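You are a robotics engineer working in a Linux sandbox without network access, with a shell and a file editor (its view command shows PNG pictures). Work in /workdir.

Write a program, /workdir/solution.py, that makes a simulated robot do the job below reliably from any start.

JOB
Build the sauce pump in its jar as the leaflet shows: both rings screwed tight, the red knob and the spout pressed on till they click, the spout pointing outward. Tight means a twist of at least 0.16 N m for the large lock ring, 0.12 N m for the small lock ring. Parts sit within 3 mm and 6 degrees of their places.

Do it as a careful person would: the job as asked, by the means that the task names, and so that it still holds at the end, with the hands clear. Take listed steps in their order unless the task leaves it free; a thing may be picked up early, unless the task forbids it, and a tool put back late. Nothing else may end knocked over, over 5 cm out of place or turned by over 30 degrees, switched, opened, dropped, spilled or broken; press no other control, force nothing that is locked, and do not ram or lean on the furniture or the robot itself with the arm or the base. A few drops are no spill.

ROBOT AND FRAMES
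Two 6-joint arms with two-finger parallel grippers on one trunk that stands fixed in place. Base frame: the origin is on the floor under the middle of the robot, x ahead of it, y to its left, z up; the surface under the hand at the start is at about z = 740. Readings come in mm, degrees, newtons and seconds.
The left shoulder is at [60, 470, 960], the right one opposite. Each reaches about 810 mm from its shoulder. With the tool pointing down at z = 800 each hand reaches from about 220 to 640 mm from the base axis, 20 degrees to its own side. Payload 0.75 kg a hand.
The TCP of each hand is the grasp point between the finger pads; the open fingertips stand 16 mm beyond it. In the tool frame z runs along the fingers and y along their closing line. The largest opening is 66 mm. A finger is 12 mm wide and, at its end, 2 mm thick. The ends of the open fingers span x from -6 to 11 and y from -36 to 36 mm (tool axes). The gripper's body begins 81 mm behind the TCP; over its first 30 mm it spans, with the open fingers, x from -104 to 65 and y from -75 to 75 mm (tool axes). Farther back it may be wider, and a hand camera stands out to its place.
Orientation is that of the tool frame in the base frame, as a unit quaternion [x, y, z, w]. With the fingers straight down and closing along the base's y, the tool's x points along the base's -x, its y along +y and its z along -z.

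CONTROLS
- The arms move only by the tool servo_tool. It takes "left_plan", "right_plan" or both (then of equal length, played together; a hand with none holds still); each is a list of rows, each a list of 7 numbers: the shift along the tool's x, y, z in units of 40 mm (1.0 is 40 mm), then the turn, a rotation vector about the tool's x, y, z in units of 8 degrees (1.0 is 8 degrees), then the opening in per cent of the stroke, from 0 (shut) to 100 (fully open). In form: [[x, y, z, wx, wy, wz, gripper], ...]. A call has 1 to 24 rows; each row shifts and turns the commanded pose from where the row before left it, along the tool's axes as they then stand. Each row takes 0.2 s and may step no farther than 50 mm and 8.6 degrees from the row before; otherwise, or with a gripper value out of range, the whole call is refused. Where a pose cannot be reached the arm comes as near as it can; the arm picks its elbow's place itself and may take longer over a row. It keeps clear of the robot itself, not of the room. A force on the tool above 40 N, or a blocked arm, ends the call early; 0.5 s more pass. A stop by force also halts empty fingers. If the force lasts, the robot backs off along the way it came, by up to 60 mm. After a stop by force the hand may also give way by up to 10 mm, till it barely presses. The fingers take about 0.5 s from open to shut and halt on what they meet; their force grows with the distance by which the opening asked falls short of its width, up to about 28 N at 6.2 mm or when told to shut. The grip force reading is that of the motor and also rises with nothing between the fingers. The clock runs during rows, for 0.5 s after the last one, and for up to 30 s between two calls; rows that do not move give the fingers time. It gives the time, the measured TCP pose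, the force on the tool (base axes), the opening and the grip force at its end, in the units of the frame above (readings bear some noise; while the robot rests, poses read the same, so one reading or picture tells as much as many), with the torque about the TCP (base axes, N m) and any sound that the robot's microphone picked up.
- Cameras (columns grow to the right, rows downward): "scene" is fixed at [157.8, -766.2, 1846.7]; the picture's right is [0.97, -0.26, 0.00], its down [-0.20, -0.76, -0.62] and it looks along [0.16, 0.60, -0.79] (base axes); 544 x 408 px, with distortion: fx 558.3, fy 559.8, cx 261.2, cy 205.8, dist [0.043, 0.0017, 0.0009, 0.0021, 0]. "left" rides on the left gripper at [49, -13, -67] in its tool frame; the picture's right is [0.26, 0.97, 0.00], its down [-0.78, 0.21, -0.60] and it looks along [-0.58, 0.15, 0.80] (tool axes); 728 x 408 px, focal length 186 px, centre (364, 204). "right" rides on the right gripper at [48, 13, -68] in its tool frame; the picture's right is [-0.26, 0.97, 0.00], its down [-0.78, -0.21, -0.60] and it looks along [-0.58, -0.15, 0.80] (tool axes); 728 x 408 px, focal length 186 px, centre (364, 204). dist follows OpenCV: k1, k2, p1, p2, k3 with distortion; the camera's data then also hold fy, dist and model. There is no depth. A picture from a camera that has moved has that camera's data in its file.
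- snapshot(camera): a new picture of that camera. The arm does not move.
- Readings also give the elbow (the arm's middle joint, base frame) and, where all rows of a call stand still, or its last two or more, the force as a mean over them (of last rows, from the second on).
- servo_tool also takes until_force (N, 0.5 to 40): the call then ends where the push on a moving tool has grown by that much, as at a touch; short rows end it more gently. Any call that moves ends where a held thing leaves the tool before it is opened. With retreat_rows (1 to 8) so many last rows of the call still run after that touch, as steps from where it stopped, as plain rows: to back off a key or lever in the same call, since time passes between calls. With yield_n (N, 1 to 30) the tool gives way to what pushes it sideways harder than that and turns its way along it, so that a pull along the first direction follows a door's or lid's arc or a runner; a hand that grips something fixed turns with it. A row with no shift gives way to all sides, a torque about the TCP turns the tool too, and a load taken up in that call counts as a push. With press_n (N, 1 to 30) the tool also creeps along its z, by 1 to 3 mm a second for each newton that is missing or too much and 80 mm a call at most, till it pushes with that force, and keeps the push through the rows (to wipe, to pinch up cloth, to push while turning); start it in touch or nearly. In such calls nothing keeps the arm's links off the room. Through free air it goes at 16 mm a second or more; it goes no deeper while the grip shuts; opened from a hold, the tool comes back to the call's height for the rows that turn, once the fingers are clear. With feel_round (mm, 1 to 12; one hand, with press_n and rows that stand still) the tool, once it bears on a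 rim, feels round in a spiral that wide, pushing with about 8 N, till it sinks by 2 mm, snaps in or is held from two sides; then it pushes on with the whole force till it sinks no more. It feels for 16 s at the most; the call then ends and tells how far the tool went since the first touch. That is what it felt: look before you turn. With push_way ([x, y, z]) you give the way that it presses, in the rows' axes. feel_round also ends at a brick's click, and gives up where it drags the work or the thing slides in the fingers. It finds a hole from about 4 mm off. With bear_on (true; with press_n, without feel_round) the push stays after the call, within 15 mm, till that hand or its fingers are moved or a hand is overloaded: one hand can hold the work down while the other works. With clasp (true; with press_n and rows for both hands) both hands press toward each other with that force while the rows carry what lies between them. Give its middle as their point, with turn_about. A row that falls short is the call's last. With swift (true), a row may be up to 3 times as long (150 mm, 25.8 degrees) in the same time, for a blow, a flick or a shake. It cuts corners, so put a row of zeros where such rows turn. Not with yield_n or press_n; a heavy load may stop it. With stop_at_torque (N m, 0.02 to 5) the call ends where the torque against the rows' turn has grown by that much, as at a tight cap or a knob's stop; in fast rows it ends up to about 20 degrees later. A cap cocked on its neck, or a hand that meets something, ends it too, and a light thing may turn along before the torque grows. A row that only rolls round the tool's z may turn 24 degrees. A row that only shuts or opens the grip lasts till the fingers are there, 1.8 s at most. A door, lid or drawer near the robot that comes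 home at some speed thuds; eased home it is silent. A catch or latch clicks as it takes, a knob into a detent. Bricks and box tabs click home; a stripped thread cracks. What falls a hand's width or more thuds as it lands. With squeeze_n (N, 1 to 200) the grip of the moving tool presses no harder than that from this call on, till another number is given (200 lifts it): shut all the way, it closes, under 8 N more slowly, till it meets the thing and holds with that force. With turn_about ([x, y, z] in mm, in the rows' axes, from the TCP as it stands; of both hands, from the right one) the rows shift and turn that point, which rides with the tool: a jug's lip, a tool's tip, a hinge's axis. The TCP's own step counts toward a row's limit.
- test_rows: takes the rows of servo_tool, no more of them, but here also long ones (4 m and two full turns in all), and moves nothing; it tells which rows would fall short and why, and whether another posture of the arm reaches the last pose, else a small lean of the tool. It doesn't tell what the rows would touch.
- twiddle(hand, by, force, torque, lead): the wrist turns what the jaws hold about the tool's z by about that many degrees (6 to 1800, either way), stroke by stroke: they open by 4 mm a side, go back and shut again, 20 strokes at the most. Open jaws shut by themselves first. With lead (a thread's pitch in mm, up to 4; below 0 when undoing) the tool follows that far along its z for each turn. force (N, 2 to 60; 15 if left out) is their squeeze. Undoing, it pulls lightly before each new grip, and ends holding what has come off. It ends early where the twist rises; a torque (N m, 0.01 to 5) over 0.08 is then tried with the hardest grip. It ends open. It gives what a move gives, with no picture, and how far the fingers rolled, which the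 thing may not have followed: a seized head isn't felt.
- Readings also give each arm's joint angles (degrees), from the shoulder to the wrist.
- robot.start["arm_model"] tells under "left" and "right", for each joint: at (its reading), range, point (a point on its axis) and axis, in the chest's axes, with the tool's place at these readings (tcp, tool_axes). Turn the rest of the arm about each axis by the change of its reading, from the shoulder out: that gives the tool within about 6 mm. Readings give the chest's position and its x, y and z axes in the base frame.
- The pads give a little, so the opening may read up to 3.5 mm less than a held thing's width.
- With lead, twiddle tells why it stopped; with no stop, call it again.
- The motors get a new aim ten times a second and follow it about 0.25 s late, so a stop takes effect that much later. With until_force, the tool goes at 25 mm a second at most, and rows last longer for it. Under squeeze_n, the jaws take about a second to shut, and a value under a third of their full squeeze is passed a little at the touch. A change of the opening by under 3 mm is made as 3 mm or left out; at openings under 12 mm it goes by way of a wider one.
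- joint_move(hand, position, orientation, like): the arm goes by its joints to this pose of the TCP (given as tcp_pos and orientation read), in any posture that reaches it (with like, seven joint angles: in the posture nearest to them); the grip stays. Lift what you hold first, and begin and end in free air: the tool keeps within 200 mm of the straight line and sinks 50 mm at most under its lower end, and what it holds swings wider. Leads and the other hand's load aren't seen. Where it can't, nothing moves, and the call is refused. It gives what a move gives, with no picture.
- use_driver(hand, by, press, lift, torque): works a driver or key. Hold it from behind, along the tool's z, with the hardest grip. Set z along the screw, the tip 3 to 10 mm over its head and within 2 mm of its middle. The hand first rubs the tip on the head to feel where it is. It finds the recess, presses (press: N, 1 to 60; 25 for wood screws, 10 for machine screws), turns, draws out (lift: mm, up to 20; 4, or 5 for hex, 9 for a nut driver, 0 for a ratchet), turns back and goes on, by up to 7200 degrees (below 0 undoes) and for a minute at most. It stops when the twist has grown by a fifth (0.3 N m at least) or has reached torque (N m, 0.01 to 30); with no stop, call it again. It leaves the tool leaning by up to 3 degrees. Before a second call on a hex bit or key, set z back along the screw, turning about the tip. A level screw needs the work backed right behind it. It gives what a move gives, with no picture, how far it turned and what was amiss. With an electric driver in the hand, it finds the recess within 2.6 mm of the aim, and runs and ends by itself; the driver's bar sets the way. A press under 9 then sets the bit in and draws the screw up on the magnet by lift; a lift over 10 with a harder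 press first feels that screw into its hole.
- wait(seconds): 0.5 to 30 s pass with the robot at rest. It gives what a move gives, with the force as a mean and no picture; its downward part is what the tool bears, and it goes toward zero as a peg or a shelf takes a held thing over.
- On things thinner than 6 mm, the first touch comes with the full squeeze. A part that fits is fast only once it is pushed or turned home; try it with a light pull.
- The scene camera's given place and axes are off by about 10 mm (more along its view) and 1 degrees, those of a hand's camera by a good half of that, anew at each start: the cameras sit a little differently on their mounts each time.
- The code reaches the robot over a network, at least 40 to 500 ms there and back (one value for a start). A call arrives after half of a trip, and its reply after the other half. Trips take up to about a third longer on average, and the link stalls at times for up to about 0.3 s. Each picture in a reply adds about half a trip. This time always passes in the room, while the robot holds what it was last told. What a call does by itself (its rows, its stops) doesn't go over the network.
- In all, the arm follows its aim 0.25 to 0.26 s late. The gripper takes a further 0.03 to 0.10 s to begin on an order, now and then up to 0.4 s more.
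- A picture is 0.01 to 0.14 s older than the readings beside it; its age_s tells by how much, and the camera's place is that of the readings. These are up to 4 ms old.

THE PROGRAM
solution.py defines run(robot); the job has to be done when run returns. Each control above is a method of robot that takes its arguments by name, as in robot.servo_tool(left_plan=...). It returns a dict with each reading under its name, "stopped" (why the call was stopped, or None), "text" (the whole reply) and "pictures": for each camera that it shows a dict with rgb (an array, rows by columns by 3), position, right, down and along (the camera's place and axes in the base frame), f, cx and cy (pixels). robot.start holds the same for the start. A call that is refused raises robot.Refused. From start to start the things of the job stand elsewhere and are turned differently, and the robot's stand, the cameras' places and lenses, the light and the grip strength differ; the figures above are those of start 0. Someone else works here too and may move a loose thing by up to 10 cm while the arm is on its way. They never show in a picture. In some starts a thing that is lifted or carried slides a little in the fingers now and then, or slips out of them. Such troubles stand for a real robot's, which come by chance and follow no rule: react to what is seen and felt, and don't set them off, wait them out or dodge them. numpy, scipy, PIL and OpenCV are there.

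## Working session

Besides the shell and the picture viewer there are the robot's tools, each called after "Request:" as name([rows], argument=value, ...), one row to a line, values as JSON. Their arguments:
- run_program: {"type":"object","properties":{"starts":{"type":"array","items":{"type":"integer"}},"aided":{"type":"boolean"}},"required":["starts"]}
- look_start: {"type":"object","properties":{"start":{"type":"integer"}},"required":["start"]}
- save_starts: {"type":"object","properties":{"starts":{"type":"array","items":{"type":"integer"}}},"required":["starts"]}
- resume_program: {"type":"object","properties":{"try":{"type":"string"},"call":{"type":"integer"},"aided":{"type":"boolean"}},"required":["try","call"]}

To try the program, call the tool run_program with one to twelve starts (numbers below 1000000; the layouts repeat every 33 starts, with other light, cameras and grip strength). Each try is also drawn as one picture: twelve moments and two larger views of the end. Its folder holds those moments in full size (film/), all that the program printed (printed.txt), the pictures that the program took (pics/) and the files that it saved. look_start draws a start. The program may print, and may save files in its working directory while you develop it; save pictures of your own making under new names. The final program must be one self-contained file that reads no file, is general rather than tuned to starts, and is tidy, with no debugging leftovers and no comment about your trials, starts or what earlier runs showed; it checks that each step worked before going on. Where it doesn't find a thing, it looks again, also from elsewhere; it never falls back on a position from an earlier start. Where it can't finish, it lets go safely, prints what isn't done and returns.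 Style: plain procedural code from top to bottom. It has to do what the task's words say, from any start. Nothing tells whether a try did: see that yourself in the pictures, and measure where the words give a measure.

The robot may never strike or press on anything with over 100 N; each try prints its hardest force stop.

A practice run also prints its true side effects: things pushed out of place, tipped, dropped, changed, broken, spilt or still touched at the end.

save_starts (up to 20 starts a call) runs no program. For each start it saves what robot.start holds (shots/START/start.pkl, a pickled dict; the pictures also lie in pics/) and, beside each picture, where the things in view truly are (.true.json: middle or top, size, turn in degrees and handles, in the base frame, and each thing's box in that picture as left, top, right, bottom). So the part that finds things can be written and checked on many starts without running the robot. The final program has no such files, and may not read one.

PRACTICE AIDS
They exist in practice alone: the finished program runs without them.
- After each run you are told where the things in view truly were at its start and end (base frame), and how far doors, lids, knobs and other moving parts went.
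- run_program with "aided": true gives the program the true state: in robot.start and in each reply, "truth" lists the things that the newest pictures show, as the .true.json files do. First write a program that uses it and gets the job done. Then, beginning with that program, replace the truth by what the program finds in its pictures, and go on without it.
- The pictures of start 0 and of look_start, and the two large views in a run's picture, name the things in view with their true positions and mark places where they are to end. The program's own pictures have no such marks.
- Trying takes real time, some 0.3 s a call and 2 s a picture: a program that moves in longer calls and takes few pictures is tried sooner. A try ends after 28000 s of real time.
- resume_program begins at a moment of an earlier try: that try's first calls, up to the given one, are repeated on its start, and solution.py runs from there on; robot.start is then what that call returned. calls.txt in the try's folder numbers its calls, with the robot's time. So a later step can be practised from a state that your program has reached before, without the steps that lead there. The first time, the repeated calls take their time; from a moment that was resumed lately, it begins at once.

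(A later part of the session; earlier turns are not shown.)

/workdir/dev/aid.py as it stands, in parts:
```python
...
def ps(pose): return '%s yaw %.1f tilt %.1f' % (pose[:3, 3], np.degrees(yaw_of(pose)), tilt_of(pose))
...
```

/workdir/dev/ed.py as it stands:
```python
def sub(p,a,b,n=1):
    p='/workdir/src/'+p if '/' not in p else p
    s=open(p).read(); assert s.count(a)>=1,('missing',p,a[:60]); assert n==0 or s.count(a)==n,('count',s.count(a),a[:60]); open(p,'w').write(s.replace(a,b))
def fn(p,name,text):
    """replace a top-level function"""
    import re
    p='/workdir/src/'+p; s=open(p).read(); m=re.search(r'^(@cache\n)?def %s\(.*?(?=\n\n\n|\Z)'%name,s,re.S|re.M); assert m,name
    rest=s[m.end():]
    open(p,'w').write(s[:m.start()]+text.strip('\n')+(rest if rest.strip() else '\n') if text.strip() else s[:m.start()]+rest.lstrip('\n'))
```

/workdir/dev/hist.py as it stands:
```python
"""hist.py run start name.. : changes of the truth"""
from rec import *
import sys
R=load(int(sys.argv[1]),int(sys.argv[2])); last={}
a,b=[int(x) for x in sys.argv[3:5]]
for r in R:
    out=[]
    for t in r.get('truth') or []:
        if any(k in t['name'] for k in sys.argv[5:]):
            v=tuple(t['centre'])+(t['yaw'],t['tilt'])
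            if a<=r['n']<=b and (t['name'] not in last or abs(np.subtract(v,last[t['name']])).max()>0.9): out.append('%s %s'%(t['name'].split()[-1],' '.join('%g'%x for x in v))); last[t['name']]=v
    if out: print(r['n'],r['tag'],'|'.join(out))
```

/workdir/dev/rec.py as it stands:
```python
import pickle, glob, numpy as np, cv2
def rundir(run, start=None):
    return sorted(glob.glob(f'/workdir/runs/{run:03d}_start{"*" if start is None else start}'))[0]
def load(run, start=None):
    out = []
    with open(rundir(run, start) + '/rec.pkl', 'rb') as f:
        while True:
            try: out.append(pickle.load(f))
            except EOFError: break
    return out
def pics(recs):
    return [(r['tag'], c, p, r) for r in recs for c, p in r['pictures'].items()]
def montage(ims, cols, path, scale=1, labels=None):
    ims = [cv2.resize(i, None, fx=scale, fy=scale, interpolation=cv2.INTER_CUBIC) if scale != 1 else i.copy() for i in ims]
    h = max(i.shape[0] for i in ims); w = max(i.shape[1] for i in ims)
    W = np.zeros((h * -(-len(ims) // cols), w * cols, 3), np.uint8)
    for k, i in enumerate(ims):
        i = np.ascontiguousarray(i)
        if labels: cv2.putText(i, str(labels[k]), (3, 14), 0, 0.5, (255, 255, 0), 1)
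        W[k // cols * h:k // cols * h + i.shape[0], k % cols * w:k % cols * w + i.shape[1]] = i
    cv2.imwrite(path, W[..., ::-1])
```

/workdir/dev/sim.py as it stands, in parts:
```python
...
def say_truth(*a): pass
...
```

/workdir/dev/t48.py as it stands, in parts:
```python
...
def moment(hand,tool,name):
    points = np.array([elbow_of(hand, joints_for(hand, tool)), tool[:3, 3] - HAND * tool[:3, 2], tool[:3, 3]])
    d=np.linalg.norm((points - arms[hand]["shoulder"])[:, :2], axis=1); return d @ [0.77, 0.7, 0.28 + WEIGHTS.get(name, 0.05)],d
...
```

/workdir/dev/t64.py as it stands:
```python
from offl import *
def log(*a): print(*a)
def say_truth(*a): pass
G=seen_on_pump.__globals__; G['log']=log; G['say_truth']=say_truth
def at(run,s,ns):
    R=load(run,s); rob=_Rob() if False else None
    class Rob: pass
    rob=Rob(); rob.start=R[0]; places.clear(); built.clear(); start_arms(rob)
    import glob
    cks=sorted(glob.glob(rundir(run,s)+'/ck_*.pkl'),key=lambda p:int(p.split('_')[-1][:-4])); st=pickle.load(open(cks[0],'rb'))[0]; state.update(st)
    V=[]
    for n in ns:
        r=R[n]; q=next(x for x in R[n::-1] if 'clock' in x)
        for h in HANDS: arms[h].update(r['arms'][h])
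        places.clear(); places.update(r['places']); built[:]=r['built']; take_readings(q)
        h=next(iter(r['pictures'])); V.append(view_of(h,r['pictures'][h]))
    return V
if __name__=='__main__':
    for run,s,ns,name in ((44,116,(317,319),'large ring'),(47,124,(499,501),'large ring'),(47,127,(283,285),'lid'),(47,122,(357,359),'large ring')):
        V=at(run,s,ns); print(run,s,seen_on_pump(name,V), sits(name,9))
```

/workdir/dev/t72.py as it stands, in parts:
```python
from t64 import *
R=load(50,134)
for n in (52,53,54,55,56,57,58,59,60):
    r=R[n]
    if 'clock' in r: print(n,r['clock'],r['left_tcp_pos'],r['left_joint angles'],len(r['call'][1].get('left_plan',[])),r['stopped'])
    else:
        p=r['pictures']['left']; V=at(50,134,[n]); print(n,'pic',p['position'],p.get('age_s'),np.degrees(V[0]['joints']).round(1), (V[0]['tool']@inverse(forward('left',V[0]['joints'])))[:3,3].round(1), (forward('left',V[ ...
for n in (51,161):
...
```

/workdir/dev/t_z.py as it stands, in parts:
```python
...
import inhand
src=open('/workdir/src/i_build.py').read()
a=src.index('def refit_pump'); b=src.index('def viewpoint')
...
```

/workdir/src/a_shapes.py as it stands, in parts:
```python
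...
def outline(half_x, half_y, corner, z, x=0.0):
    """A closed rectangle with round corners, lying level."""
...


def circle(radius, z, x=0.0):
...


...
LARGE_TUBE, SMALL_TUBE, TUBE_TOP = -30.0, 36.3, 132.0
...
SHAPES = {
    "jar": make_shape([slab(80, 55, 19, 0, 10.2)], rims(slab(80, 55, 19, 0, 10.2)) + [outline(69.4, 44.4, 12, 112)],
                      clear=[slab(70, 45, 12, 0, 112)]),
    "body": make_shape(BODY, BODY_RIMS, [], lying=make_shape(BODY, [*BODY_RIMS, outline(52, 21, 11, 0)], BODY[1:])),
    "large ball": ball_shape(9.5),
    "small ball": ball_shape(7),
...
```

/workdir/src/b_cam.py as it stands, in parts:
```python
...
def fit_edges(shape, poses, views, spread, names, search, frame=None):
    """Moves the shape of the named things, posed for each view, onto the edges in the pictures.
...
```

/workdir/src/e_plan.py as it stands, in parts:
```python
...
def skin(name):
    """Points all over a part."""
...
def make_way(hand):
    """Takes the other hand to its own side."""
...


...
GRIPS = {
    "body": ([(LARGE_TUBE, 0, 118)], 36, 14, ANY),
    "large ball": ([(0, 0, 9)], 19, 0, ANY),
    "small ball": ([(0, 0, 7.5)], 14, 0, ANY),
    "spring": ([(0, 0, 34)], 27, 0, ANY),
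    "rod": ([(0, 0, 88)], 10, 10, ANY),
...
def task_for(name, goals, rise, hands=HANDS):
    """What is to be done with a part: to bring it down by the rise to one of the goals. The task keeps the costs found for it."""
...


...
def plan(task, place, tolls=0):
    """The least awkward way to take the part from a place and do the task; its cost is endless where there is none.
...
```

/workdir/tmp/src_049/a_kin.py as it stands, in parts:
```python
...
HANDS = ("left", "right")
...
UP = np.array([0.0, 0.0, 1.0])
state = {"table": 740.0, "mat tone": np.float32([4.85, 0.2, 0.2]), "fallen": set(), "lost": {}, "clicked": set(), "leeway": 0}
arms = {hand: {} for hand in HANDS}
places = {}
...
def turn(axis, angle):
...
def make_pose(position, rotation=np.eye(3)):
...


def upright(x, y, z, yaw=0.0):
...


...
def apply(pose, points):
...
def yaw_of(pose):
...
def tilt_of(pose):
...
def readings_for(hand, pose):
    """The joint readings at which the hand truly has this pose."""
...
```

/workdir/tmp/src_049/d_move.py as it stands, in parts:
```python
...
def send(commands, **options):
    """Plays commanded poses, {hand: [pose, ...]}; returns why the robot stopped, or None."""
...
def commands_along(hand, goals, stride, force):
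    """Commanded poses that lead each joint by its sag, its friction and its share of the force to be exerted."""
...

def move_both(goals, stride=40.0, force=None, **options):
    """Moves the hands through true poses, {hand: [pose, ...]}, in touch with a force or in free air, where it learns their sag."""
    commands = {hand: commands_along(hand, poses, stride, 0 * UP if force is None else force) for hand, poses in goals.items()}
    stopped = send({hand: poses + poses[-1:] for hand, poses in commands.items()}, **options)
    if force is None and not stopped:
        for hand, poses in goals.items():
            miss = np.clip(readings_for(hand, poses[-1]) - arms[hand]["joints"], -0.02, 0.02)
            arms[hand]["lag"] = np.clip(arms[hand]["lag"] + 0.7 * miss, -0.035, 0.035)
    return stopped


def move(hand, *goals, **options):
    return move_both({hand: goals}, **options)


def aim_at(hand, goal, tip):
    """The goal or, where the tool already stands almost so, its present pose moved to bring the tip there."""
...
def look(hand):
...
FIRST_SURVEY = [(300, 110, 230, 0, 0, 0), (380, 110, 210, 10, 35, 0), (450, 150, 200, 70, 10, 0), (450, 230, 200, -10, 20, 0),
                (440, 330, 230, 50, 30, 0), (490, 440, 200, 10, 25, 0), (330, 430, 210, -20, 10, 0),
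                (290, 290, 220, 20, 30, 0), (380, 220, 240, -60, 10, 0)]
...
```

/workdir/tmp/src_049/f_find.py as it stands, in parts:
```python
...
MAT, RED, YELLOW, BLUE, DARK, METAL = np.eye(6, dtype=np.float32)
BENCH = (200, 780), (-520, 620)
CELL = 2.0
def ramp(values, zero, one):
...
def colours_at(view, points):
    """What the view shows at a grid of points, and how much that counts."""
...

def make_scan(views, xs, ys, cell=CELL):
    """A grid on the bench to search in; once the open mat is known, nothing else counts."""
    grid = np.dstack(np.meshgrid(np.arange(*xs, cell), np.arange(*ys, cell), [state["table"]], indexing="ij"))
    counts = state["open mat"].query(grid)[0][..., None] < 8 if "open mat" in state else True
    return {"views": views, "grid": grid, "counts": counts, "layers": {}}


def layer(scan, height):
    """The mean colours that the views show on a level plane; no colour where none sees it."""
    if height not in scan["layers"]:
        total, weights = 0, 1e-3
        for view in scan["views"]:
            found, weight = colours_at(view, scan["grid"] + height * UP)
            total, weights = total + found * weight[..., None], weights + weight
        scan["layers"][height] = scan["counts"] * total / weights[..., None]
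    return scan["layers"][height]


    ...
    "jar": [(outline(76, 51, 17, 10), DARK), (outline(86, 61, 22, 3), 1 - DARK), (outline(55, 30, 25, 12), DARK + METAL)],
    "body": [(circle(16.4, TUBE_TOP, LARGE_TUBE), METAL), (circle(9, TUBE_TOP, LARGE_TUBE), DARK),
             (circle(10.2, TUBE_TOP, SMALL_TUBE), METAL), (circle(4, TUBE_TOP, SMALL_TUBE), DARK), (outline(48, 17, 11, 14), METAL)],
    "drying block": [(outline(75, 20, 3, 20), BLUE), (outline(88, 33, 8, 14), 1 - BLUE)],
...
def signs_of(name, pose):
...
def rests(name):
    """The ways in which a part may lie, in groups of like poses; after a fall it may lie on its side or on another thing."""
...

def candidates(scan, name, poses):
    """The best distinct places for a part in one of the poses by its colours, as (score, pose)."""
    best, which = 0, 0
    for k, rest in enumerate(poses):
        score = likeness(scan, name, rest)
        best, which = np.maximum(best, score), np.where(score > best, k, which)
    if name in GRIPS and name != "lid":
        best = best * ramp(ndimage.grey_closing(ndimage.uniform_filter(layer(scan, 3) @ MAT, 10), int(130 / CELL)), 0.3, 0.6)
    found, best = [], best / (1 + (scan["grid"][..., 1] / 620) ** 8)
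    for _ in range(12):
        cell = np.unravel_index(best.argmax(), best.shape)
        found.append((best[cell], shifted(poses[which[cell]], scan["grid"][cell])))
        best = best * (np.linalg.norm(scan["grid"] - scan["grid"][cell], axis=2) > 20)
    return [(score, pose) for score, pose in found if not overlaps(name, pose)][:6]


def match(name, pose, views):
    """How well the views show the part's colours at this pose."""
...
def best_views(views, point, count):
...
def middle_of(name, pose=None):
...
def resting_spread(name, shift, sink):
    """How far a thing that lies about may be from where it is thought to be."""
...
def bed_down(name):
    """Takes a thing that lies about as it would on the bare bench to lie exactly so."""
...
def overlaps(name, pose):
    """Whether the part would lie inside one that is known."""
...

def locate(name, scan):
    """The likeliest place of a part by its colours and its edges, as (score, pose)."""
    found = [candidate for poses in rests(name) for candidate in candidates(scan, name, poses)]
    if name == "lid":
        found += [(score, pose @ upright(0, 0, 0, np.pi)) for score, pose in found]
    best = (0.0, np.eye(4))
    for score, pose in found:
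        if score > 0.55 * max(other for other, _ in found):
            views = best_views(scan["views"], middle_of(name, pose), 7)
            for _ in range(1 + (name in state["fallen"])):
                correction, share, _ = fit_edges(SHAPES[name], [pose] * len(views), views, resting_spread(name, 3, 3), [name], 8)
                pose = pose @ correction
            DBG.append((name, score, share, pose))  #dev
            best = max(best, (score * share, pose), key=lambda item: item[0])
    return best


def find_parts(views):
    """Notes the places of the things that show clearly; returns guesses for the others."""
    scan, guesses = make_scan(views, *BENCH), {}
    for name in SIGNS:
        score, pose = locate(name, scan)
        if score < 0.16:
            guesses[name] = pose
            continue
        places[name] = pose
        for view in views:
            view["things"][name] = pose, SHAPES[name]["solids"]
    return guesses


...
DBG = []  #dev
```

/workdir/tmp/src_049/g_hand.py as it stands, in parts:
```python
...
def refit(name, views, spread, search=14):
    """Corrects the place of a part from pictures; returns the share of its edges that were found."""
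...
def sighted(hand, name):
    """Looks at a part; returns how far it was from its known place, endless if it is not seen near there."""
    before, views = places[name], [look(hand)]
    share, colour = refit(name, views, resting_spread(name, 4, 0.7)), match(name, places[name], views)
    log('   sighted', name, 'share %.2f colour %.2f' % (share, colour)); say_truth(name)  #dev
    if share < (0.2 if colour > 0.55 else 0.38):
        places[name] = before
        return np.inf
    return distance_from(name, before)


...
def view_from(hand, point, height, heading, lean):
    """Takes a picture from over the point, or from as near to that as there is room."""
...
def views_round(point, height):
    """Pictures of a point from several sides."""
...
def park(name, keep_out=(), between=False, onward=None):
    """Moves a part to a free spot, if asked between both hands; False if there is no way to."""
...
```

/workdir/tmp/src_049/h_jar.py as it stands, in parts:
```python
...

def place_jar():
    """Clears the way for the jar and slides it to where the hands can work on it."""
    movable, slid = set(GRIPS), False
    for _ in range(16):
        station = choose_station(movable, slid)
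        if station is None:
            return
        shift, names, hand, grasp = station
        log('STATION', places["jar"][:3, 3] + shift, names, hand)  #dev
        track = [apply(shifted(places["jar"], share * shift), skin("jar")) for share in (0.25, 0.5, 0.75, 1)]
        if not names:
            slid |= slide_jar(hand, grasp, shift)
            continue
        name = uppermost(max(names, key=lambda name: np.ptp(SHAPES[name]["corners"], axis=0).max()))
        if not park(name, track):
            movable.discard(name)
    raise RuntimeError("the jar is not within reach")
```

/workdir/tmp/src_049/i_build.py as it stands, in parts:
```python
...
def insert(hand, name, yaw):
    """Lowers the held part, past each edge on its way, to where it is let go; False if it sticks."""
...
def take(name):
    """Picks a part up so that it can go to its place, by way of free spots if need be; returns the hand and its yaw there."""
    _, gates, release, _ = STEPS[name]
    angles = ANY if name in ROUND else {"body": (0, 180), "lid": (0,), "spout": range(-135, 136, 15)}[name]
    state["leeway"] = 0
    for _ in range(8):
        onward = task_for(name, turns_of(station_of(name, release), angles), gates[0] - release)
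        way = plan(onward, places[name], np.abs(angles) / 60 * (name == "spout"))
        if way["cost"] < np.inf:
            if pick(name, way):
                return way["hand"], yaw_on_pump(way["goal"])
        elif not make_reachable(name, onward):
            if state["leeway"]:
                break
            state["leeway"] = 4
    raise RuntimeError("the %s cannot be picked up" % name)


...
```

```bash
cd /workdir/dev; python hist.py 50 135 300 353 spring | head -20; cat > t74.py <<'E'
from t64 import *
import time
run,s,a,b,name=int(sys.argv[1]),int(sys.argv[2]),int(sys.argv[3]),int(sys.argv[4]),sys.argv[5]
R=load(run,s)
ns=[r['n'] for r in R[a:b+1] if r.get('pictures')]
V=at(run,s,ns); state['fallen'].add(name); places.pop(name,None)
state['open mat']=cKDTree(state['free cells'])
DBG.clear(); t0=time.time(); scan=make_scan(V,*BENCH); r=locate(name,scan); print(time.time()-t0)
for n,sc,sh,p in sorted(DBG,key=lambda d:-d[1]*d[2])[:14]: print('%.2f %.2f'%(sc,sh),middle_of(name,p).round(),'yaw %.0f tilt %.0f'%(np.degrees(yaw_of(p)),tilt_of(p)))
L=layer(scan,12); im=L@np.array([[0,160,0],[255,0,0],[255,255,0],[0,0,255],[70,70,70],[255,255,255]])
cv2.imwrite('/workdir/tmp/o.png',cv2.resize(im[::-1,::-1,::-1].astype(np.uint8),None,fx=2.2,fy=2.2))
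E
python t74.py 50 135 305 351 spring
```

```text
300 pick spring spring 609 333 783 -87 0
302 put spring spring 381 277 760 -155 90
303 put spring spring 421 311 753 -147 90
12.782073259353638
0.98 0.31 [679.  50. 760.] yaw 178 tilt 92
0.99 0.25 [678.  67. 761.] yaw 1 tilt 90
0.99 0.24 [679.  67. 760.] yaw 179 tilt 91
0.98 0.24 [ 684. -124.  760.] yaw 1 tilt 91
0.99 0.20 [681. -98. 762.] yaw 179 tilt 89
0.99 0.19 [681. -96. 762.] yaw 1 tilt 87
0.70 0.16 [ 674. -224.  783.] yaw -0 tilt 7
0.60 0.17 [665. 165. 781.] yaw -0 tilt 5
0.62 0.17 [674. -89. 780.] yaw 0 tilt 7
0.62 0.16 [676.  89. 776.] yaw -0 tilt 9
0.60 0.15 [669.  60. 779.] yaw -0 tilt 5
0.63 0.14 [ 671. -120.  780.] yaw 0 tilt 4
```

View /workdir/tmp/o.png

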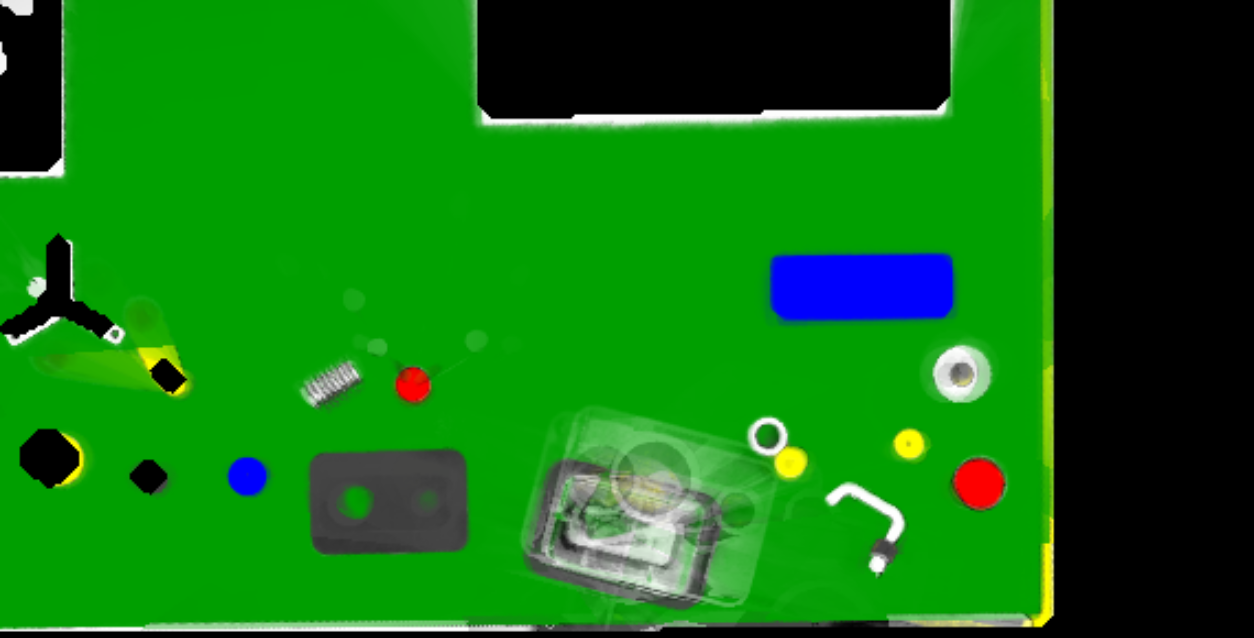

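View /workdir/runs/050_start135/film.png

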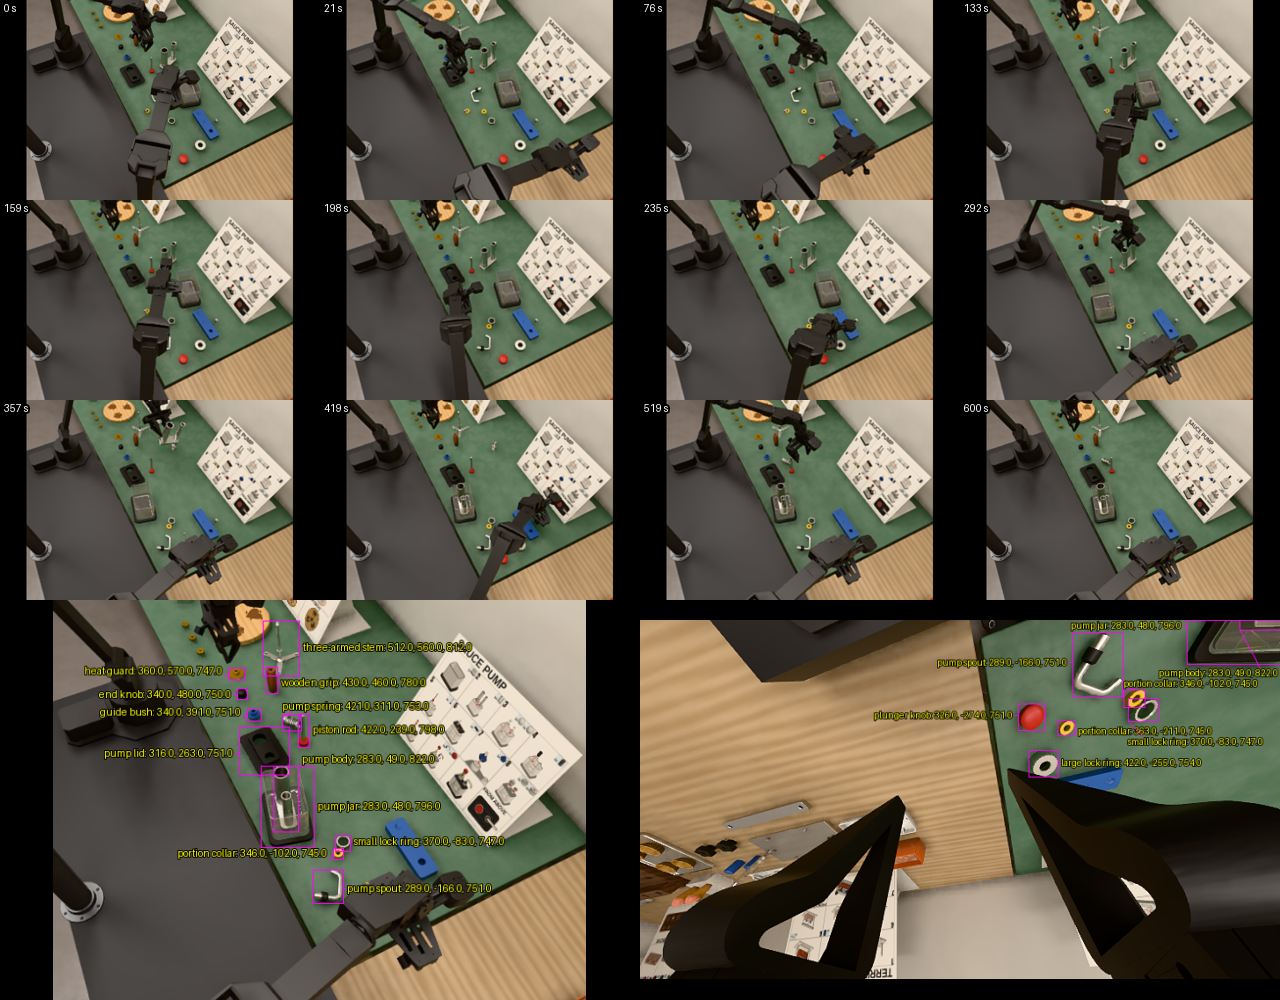

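```bash
cd /workdir/dev; cat > _e.py <<'E'
from ed import *
fn('f_find.py','make_scan','''def make_scan(views, xs, ys, cell=CELL):
    """A grid on the bench to search in."""
    grid = np.dstack(np.meshgrid(np.arange(*xs, cell), np.arange(*ys, cell), [state["table"]], indexing="ij"))
    return {"views": views, "grid": grid, "layers": {}}
''')
sub('f_find.py','scan["counts"] * total / weights','total / weights')
sub('f_find.py','''    found, best = [], best / (1 + (scan["grid"][..., 1] / 620) ** 8)
''','''    if "open mat" in state:
        if "open" not in scan:
            scan["open"] = state["open mat"].query(scan["grid"])[0] < 6
        best = best * scan["open"]
    found, best = [], best / (1 + (scan["grid"][..., 1] / 620) ** 8)
''')
sub('f_find.py','''(circle(9, TUBE_TOP, LARGE_TUBE), DARK),
             (circle(10.2, TUBE_TOP, SMALL_TUBE), METAL), (circle(4, TUBE_TOP, SMALL_TUBE), DARK), (outline(48, 17, 11, 14), METAL)],''','''(circle(9, TUBE_TOP, LARGE_TUBE), DARK + YELLOW),
             (circle(10.2, TUBE_TOP, SMALL_TUBE), METAL), (circle(4, TUBE_TOP, SMALL_TUBE), DARK + YELLOW),
             (outline(48, 17, 11, 14), METAL)],''')
fn('f_find.py','match','''def match(name, view):
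    """How well the view shows the part's colours at its place; what is out of sight tells nothing either way."""
    score, signs = 1, signs_of(name, places[name])
    for points, colour in signs:
        shown, weight = colours_at(view, apply(places[name], points)[None])
        score *= np.where(weight > 0, shown @ colour, 0.65).mean()
    return score ** (2 / len(signs))
''')
fn('f_find.py','locate','''def locate(name, scan):
    """The likely places of a part by its colours and its edges, each as (score, pose), the best first."""
    found = [candidate for poses in rests(name) for candidate in candidates(scan, name, poses)]
    if name == "lid":
        found += [(score, pose @ upright(0, 0, 0, np.pi)) for score, pose in found]
    fitted = [(0.0, upright(*scan["grid"].mean((0, 1))))]
    for score, pose in found:
        if score > 0.55 * max(other for other, _ in found):
            views = best_views(scan["views"], middle_of(name, pose), 7)
            for _ in range(1 + (name in state["fallen"])):
                correction, share, _ = fit_edges(SHAPES[name], [pose] * len(views), views, resting_spread(name, 3, 3), [name], 8)
                pose = pose @ correction
            DBG.append((name, score, share, pose))  #dev
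            fitted.append((score * share, pose))
    return sorted(fitted, key=lambda item: -item[0])
''')
sub('f_find.py','score, pose = locate(name, scan)\n','score, pose = locate(name, scan)[0]\n')
sub('g_hand.py','''    before, views = places[name], [look(hand)]
    share, colour = refit(name, views, resting_spread(name, 4, 0.7)), match(name, places[name], views)''','''    before, view = places[name], look(hand)
    share, colour = refit(name, [view], resting_spread(name, 4, 0.7)), match(name, view)''')
fn('g_hand.py','search','''def best_near(name, point, height):
    """Looks closely all round a point; returns the likeliest place of the thing there, as (score, pose)."""
    found = locate(name, make_scan(views_round(point, height), point[0] + [-140, 140], point[1] + [-140, 140]))[0]
    log('   found', found[0], ps(found[1])); say_truth(name)  #dev
    return found


def search(name, last, height=165):
    """Finds a thing that is not where it was thought to be: close to that point at first, then all over the bench."""
    TAG[0] = 'search ' + name; log('SEARCH', name, last)  #dev
    found, views, tried = [best_near(name, last, height)], [], []
    if found[0][0] < 0.17:
        for hand, side in zip(HANDS, (1, -1)):
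            make_way(hand)
            views += [view_from(hand, [x, side * y], max(z, height), -side * heading, lean)
                      for x, y, z, heading, lean, _ in FIRST_SURVEY]
        for _, guess in locate(name, make_scan(views, *BENCH)):
            point = middle_of(name, guess)
            if found[-1][0] < 0.17 and len(tried) < 3 and all(np.linalg.norm(point - other) > 70 for other in tried):
                log('   guess', _, ps(guess))  #dev
                tried.append(point)
                found.append(best_near(name, point, height))
    score, pose = max(found, key=lambda item: item[0])
    if score < 0.1:
        raise RuntimeError("the %s is not to be seen" % name)
    places[name] = pose
    bed_down(name)
''')
fn('d_move.py','move_both','''def move_both(goals, stride=40.0, force=None, **options):
    """Moves the hands through true poses, {hand: [pose, ...]}, in touch with a force or in free air, where it learns their sag."""
    commands = {hand: commands_along(hand, poses, stride, 0 * UP if force is None else force) for hand, poses in goals.items()}
    ends = {hand: readings_for(hand, poses[-1]) for hand, poses in goals.items()}
    stopped = send({hand: poses + poses[-1:] for hand, poses in commands.items()}, **options)
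    if force is None and not stopped:
        # An arm that is still far from its goal is swinging, and needs a moment.
        if any(abs(end - arms[hand]["joints"])[1:3].max() > 0.025 for hand, end in ends.items()):
            log('   swinging', [np.degrees(end - arms[hand]["joints"]) for hand, end in ends.items()])  #dev
            stopped = send({hand: poses[-1:] * 2 for hand, poses in commands.items()})
            log('   swung', [np.degrees(end - arms[hand]["joints"]) for hand, end in ends.items()])  #dev
        for hand, end in ends.items():
            miss = np.clip(end - arms[hand]["joints"], -0.02, 0.02)
            arms[hand]["lag"] = np.clip(arms[hand]["lag"] + 0.7 * miss, -0.035, 0.035)
    return stopped
''')
sub('h_jar.py','''def place_jar():''','''def fetch_barred_parts():
    """Moves the parts to which the pump, once it stands in the jar, would bar the way."""
    posts = [circle(22 if z < 170 else 12, z, x)[::3] for x in (-33, 33) for z in range(120, 225, 13)]
    pump = apply(places["jar"], np.vstack([skin("jar"), *posts]))
    for name in GRIPS:
        task = {**task_for(name, [places[name]], 4), "around": np.vstack([state["clutter"], pump])}
        if name != "body" and plan(task, places[name])["cost"] == np.inf:
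            log('BARRED', name)  #dev
            any(park(name, [pump], between) for between in (True, False))


def place_jar():''')
sub('h_jar.py','''        if station is None:
            return
''','''        if station is None:
            return fetch_barred_parts()
''')
sub('i_build.py','''            if state["leeway"]:
                break
            state["leeway"] = 4
''','''            if state["leeway"] > 8:
                break
            state["leeway"] += 4
''')
E
python _e.py; grep -n "locate(" *.py | cut -c1-80 | head; sed -i 's/r=locate(name,scan)/r=locate(name,scan)[0]/' t74.py; python t74.py 50 135 305 351 spring;  python t74.py 50 136 154 200 "large ball"; python t74.py 50 134 52 59 body | head -4; python t72.py | tail -12
```

```text
_e.py:27:fn('f_find.py','locate','''def locate(name, scan):
_e.py:43:sub('f_find.py','score, pose = locate(name, scan)\n','score, pose = loc
_e.py:49:    found = locate(name, make_scan(views_round(point, height), point[0]
_e.py:63:        for _, guess in locate(name, make_scan(views, *BENCH)):
t54.py:5:DBG.clear(); print(locate('spout',scan)[0])
t58.py:16:DBG.clear(); print(locate('spout',scan)[0])
t59.py:2:V,T=sv(131); state['table']=740.; scan=make_scan(V,*BENCH); DBG.clear()
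t71.py:9:    sc,p=locate('body',make_scan(V,last[0]+[-140,140],last[1]+[-140,140
t74.py:8:DBG.clear(); t0=time.time(); scan=make_scan(V,*BENCH); r=locate(name,sc
t_sp.py:8:t=time.time(); DBG.clear(); sc,P=locate('spout',make_scan(V[:4],last[0
10.55690598487854
0.92 0.23 [ 677. -186.  759.] yaw 179 tilt 92
0.92 0.22 [ 673. -187.  762.] yaw 5 tilt 92
0.93 0.18 [ 663. -173.  770.] yaw 1 tilt 91
0.93 0.18 [ 661. -169.  772.] yaw 180 tilt 90
0.88 0.17 [ 674. -158.  763.] yaw -6 tilt 90
0.84 0.17 [667. -76. 764.] yaw 165 tilt 89
4.292114734649658
0.61 0.16 [512. 487. 757.] yaw -0 tilt 0
0.68 0.14 [514. 427. 759.] yaw -0 tilt 0
0.63 0.04 [ 244. -426.  769.] yaw -0 tilt 0
12.183728456497192
0.60 0.16 [746. -87. 768.] yaw -156 tilt 99
0.52 0.19 [743. -92. 773.] yaw -140 tilt 95
0.55 0.17 [ 750. -116.  790.] yaw 24 tilt 86
   refit body [636.86 214.17 740.4 ] yaw -119.6 tilt 0.0 moved [-0.52  0.71  1.11] share 0.28 n 142
51 [0. 0. 0. 0. 0. 1.] 66.0 [0. 0. 0. 0. 0. 1.]
51 [0. 0. 1. 0. 1. 0.] 66.0 [0.   0.   0.06 0.   0.94 0.  ]
51 [0. 0. 0. 0. 0. 1.] 66.0 [0.   0.   0.   0.   0.   0.98]
51 [0. 0. 1. 0. 1. 0.] 66.0 [0.   0.   0.58 0.   0.41 0.  ]
51 [0. 0. 0. 0. 0. 1.] 16.0 [1. 0. 0. 0. 0. 0.]
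   refit body [329.55 210.75 741.24] yaw 90.1 tilt 0.0 moved [0.48 1.37 0.24] share 0.35 n 139
161 [0. 0. 0. 0. 0. 1.] 66.0 [0. 0. 0. 0. 0. 1.]
161 [0. 0. 1. 0. 1. 0.] 66.0 [0.   0.   0.14 0.   0.86 0.  ]
161 [0. 0. 0. 0. 0. 1.] 66.0 [0. 0. 0. 0. 0. 1.]
161 [0. 0. 1. 0. 1. 0.] 66.0 [0.   0.   0.34 0.   0.66 0.  ]
161 [0. 0. 0. 0. 0. 1.] 16.0 [1. 0. 0. 0. 0. 0.]
```

```bash
cd /workdir/dev; cat > t75.py <<'E'
from t64 import *
def go_(run,s,a,b,name,pose=None,fallen=True):
    R=load(run,s); V=at(run,s,[r['n'] for r in R[a:b+1] if r.get('pictures')])
    state['fallen'].discard(name)
    if fallen: state['fallen'].add(name)
    pose=places[name] if pose is None else pose
    places.pop(name,None); state['open mat']=cKDTree(state['free cells'])
    print('open',state['open mat'].query(pose[:3,3]*[1,1,0]+state['table']*UP)[0], overlaps(name,pose))
    scan=make_scan(V,pose[0,3]+[-140,140],pose[1,3]+[-140,140])
    for pts,c in signs_of(name,pose):
        P=apply(pose,pts); ij=np.round((P[:,:2]-scan['grid'][0,0,:2])/2).astype(int)
        print(c,np.mean([layer(scan,3*int(round((z-state['table'])/3)))[i,j] for (i,j),z in zip(ij,P[:,2])],0).round(2))
    DBG.clear(); locate(name,scan)
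    for n,sc,sh,p in sorted(DBG,key=lambda d:-d[1]*d[2])[:3]: print('%.2f %.2f'%(sc,sh),middle_of(name,p).round(),'yaw %.0f tilt %.0f'%(np.degrees(yaw_of(p)),tilt_of(p)))
if __name__=='__main__':
    R_=turn(2,np.radians(-147))@turn(0,np.pi/2)
    go_(50,135,305,351,'spring',make_pose(np.array([424,309,754])-R_@[0,0,22.5],R_))
    go_(50,134,52,59,'body',fallen=False); go_(50,134,100,107,'body',fallen=False)
E
python t75.py
```

```text
open 1.8873093582229452 False
[0. 0. 0. 0. 0. 1.] [0.26 0.   0.   0.   0.26 0.37]
[1. 1. 1. 1. 1. 0.] [0.82 0.   0.   0.   0.03 0.11]
0.82 0.39 [428. 316. 753.] yaw 35 tilt 92
0.81 0.38 [428. 316. 753.] yaw -147 tilt 90
0.53 0.26 [428. 316. 752.] yaw 5 tilt 93
open 1.9306748685072626 False
[0. 0. 0. 0. 0. 1.] [0.34 0.   0.03 0.   0.21 0.4 ]
[0. 0. 1. 0. 1. 0.] [0.06 0.   0.05 0.   0.39 0.47]
[0. 0. 0. 0. 0. 1.] [0.5  0.   0.01 0.   0.14 0.27]
[0. 0. 1. 0. 1. 0.] [0.33 0.   0.1  0.   0.16 0.4 ]
[0. 0. 0. 0. 0. 1.] [0.42 0.   0.   0.   0.   0.54]
0.38 0.20 [637. 214. 806.] yaw -120 tilt 0
0.33 0.13 [671. 219. 806.] yaw -45 tilt 0
0.21 0.11 [642. 157. 807.] yaw 128 tilt 0
open 1.9306748685072626 False
[0. 0. 0. 0. 0. 1.] [0.18 0.   0.01 0.   0.12 0.65]
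[0. 0. 1. 0. 1. 0.] [0.   0.   0.13 0.   0.7  0.15]
[0. 0. 0. 0. 0. 1.] [0.18 0.   0.01 0.   0.1  0.68]
[0. 0. 1. 0. 1. 0.] [0.   0.   0.07 0.   0.32 0.38]
[0. 0. 0. 0. 0. 1.] [0.32 0.   0.   0.   0.   0.67]
0.65 0.25 [635. 214. 806.] yaw -119 tilt 0
```

```bash
cd /workdir/dev; cat > _e.py <<'E'
from ed import *
sub('f_find.py','''        if "open" not in scan:
            scan["open"] = state["open mat"].query(scan["grid"])[0] < 6
        best = best * scan["open"]
''','''        best = best * openness(scan)
''')
sub('f_find.py','''def candidates(''','''def openness(scan):
    """How likely a stray part is to lie at each cell: hardly at the edge of the open mat, and not beyond it."""
    if "openness" not in scan:
        free = state["open mat"].query(scan["grid"])[0] < 6
        scan["openness"] = free * ramp(CELL * ndimage.distance_transform_edt(np.pad(free, 1, constant_values=True))[1:-1, 1:-1], -25, 35)
    return scan["openness"]


def candidates(''')
E
python _e.py; python - <<'E'
from scipy import ndimage; import numpy as np
print(ndimage.distance_transform_edt(np.ones((3,4),bool)))
E
cat > t76.py <<'E'
"""regression of the searches in the records"""
exec(open("/workdir/dev/offl.py").read())
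import os; os.chdir('/workdir/dev'); sys.path.insert(0,'.')
from t64 import *
import re
NAMES = {'jar':'pump jar','body':'pump body','large ball':'large valve ball','small ball':'small valve ball','spring':'pump spring','rod':'piston rod','lid':'pump lid','bush':'guide bush','first collar':'portion collar','second collar':'portion collar','large ring':'large lock ring','small ring':'small lock ring','knob':'plunger knob','spout':'pump spout'}
run,s=divmod(int(sys.argv[1]),1000); L=open(rundir(run,s)+'/log.txt').read().split('\n'); done=0
for i,l in enumerate(L):
    m=re.search(r'#(\d+) SEARCH (.*) \[(.*)\]',l)
    if not m or done>5: continue
    done+=1; a,name,last=int(m.group(1)),m.group(2),np.array(m.group(3).split(),float); f=next(x for x in L[i:] if ' found ' in x); b=int(re.search(r'#(\d+)',f).group(1))
    R=load(run,s); V=at(run,s,[r['n'] for r in R[a+1:b+1] if r.get('pictures')]); state['fallen'].clear()
    if name not in places: state['fallen'].add(name)
    state['open mat']=cKDTree(state['free cells'])
    sc,p=locate(name,make_scan(V,last[0]+[-140,140],last[1]+[-140,140]))[0]; mid=apply(p,[31,0,33]) if name=='spout' else middle_of(name,p)
    ts=[t for t in next(r for r in R[b::-1] if any(t['name']==NAMES[name] for t in r.get('truth') or []))['truth'] if t['name']==NAMES[name]]; t=min(ts,key=lambda t:np.linalg.norm(t['centre']-mid))
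    print(sys.argv[1],a,name,'old %.2f new %.2f'%(float(f.split('found')[1].split()[0]),sc),'err',(mid-t['centre']).round(),'tilt %.0f/%.0f'%(tilt_of(p),t['tilt']),'from last %.0f'%np.linalg.norm((t['centre']-last)[:2]))
E
cd ..; ids=$(grep -l SEARCH runs/04[5-9]_*/log.txt runs/050_*/log.txt | sed 's/runs.0\([0-9]*\)_start\([0-9]*\).*/\1\2/'); echo $ids; dev/par.sh dev/t76.py $ids | cut -c1-150 | head -90
```

```text
[[1.         1.41421356 2.23606798 3.16227766]
 [2.         2.23606798 2.82842712 3.60555128]
 [3.         3.16227766 3.60555128 4.24264069]]
45102 45112 45114 45121 46116 47122 47124 48122 49124 49128 49129 49131 50133 50134 50135 50136 50137 50138
45102 647 knob old 0.59 new 0.59 err [13.  2.  1.] tilt 1/0 from last 20
45112 51 knob old 0.59 new 0.58 err [ 3. -3.  1.] tilt 0/0 from last 88
45114 48 body old 0.32 new 0.35 err [ 1. -4.  0.] tilt 0/0 from last 4
45114 266 lid old 0.60 new 0.60 err [-1. -3.  1.] tilt 0/0 from last 78
45114 305 lid old 0.62 new 0.62 err [-0. -2.  1.] tilt 0/0 from last 3
45121 71 spring old 0.35 new 0.35 err [4. 3. 1.] tilt 0/0 from last 5
46116 70 jar old 0.20 new 0.20 err [ 3. -5.  0.] tilt 0/0 from last 92
47122 51 knob old 0.44 new 0.44 err [ 1.  1. -0.] tilt 0/0 from last 68
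47124 48 body old 0.19 new 0.21 err [-1.  4.  3.] tilt 0/0 from last 137
47124 145 body old 0.12 new 0.16 err [-1.  5.  4.] tilt 0/0 from last 4
47124 376 lid old 0.00 new 0.00 err [  -5.   -4. -105.] tilt 0/0 from last 5
47124 510 large ring old 0.12 new 0.13 err [-0. 84.  4.] tilt 89/13 from last 6
47124 564 large ring old 0.11 new 0.13 err [146. -30.  -1.] tilt 90/13 from last 6
48122 51 knob old 0.47 new 0.47 err [1. 3. 0.] tilt 0/0 from last 75
49124 214 spring old 0.42 new 0.42 err [-2. -4.  2.] tilt 0/0 from last 5
49128 203 body old 0.05 new 0.04 err [129. -69.  -1.] tilt 6/14 from last 14
49129 123 body old 0.33 new 0.39 err [ 4. -4.  0.] tilt 83/82 from last 72
49129 147 body old 0.26 new 0.45 err [ 4. -2.  0.] tilt 78/78 from last 21
49129 166 body old 0.27 new 0.47 err [ 4. -3.  0.] tilt 78/78 from last 2
49129 185 body old 0.29 new 0.47 err [ 3. -2.  1.] tilt 78/78 from last 2
49129 204 body old 0.29 new 0.46 err [ 3. -3.  1.] tilt 78/78 from last 2
49131 48 body old 0.14 new 0.34 err [-6. -3. -0.] tilt 0/0 from last 7
50133 151 large ball old 0.33 new 0.26 err [-7. -1.  1.] tilt 0/3 from last 16
50133 249 rod old 0.37 new 0.37 err [-2. -3.  0.] tilt 95/95 from last 113
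50133 374 large ring old 0.33 new 0.33 err [-8. -0.  1.] tilt 3/0 from last 62
50133 637 spout old 0.32 new 0.32 err [-8. -0.  0.] tilt 102/101 from last 40
50134 51 body old 0.06 new 0.08 err [ 7. -4. -0.] tilt 0/0 from last 7
50134 99 body old 0.14 new 0.16 err [ 7. -3. -0.] tilt 0/0 from last 7
50134 161 body old 0.31 new 0.30 err [5. 1. 2.] tilt 0/0 from last 6
50134 237 small ball old 0.39 new 0.39 err [ 1. -5.  1.] tilt 0/51 from last 36
50134 378 lid old 0.45 new 0.45 err [ 2. -4.  0.] tilt 16/16 from last 50
50134 470 large ring old 0.32 new 0.33 err [ 6. -5.  4.] tilt 2/0 from last 35
50135 70 first collar old 0.36 new 0.35 err [12.  3.  1.] tilt 0/0 from last 72
50135 94 first collar old 0.33 new 0.34 err [12.  3.  1.] tilt 4/0 from last 50
50135 183 body old 0.52 new 0.33 err [13. -3. -0.] tilt 96/91 from last 83
50135 305 spring old 0.04 new 0.04 err [ -52. -296.   17.] tilt 91/90 from last 156
50136 154 large ball old 0.07 new 0.07 err [  -3. -108.  -15.] tilt 0/112 from last 25
50136 202 large ball old 0.06 new 0.02 err [ 326. -101.    4.] tilt 0/112 from last 414
50136 251 large ball old 0.06 new 0.02 err [319.  26.   3.] tilt 0/112 from last 365
50136 298 large ball old 0.08 new 0.02 err [ 325. -102.    3.] tilt 0/112 from last 413
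50136 347 large ball old 0.10 new 0.07 err [307. 441.  -6.] tilt 0/112 from last 452
50136 394 large ball old 0.10 new 0.02 err [ 327. -101.    4.] tilt 0/112 from last 413
50137 65 knob old 0.46 new 0.46 err [ 0. -3. -1.] tilt 1/0 from last 52
50137 190 small ball old 0.52 new 0.54 err [ 1. -3.  1.] tilt 0/44 from last 35
50137 287 lid old 0.51 new 0.51 err [ 4. -5. -1.] tilt 0/0 from last 6
50137 452 small ring old 0.50 new 0.49 err [-147.  -96.  139.] tilt 86/0 from last 5
50137 463 small ring old 0.29 new 0.03 err [-26. -17.   1.] tilt 0/0 from last 176
50137 474 small ring old 0.14 new 0.01 err [ -20. -246.    1.] tilt 0/0 from last 282
50138 85 first collar old 0.39 new 0.39 err [-1.  3.  2.] tilt 3/0 from last 50
50138 152 body old 0.19 new 0.19 err [4. 4. 1.] tilt 98/82 from last 95
50138 181 rod old 0.41 new 0.41 err [-4.  3.  1.] tilt 0/0 from last 37
50138 209 body old 0.38 new 0.01 err [-98. -59.  47.] tilt 0/91 from last 6
50138 219 body old 0.36 new 0.01 err [-91. -56.  47.] tilt 0/91 from last 10
50138 320 spring old 0.41 new 0.41 err [-4.  4.  3.] tilt 0/0 from last 68
```

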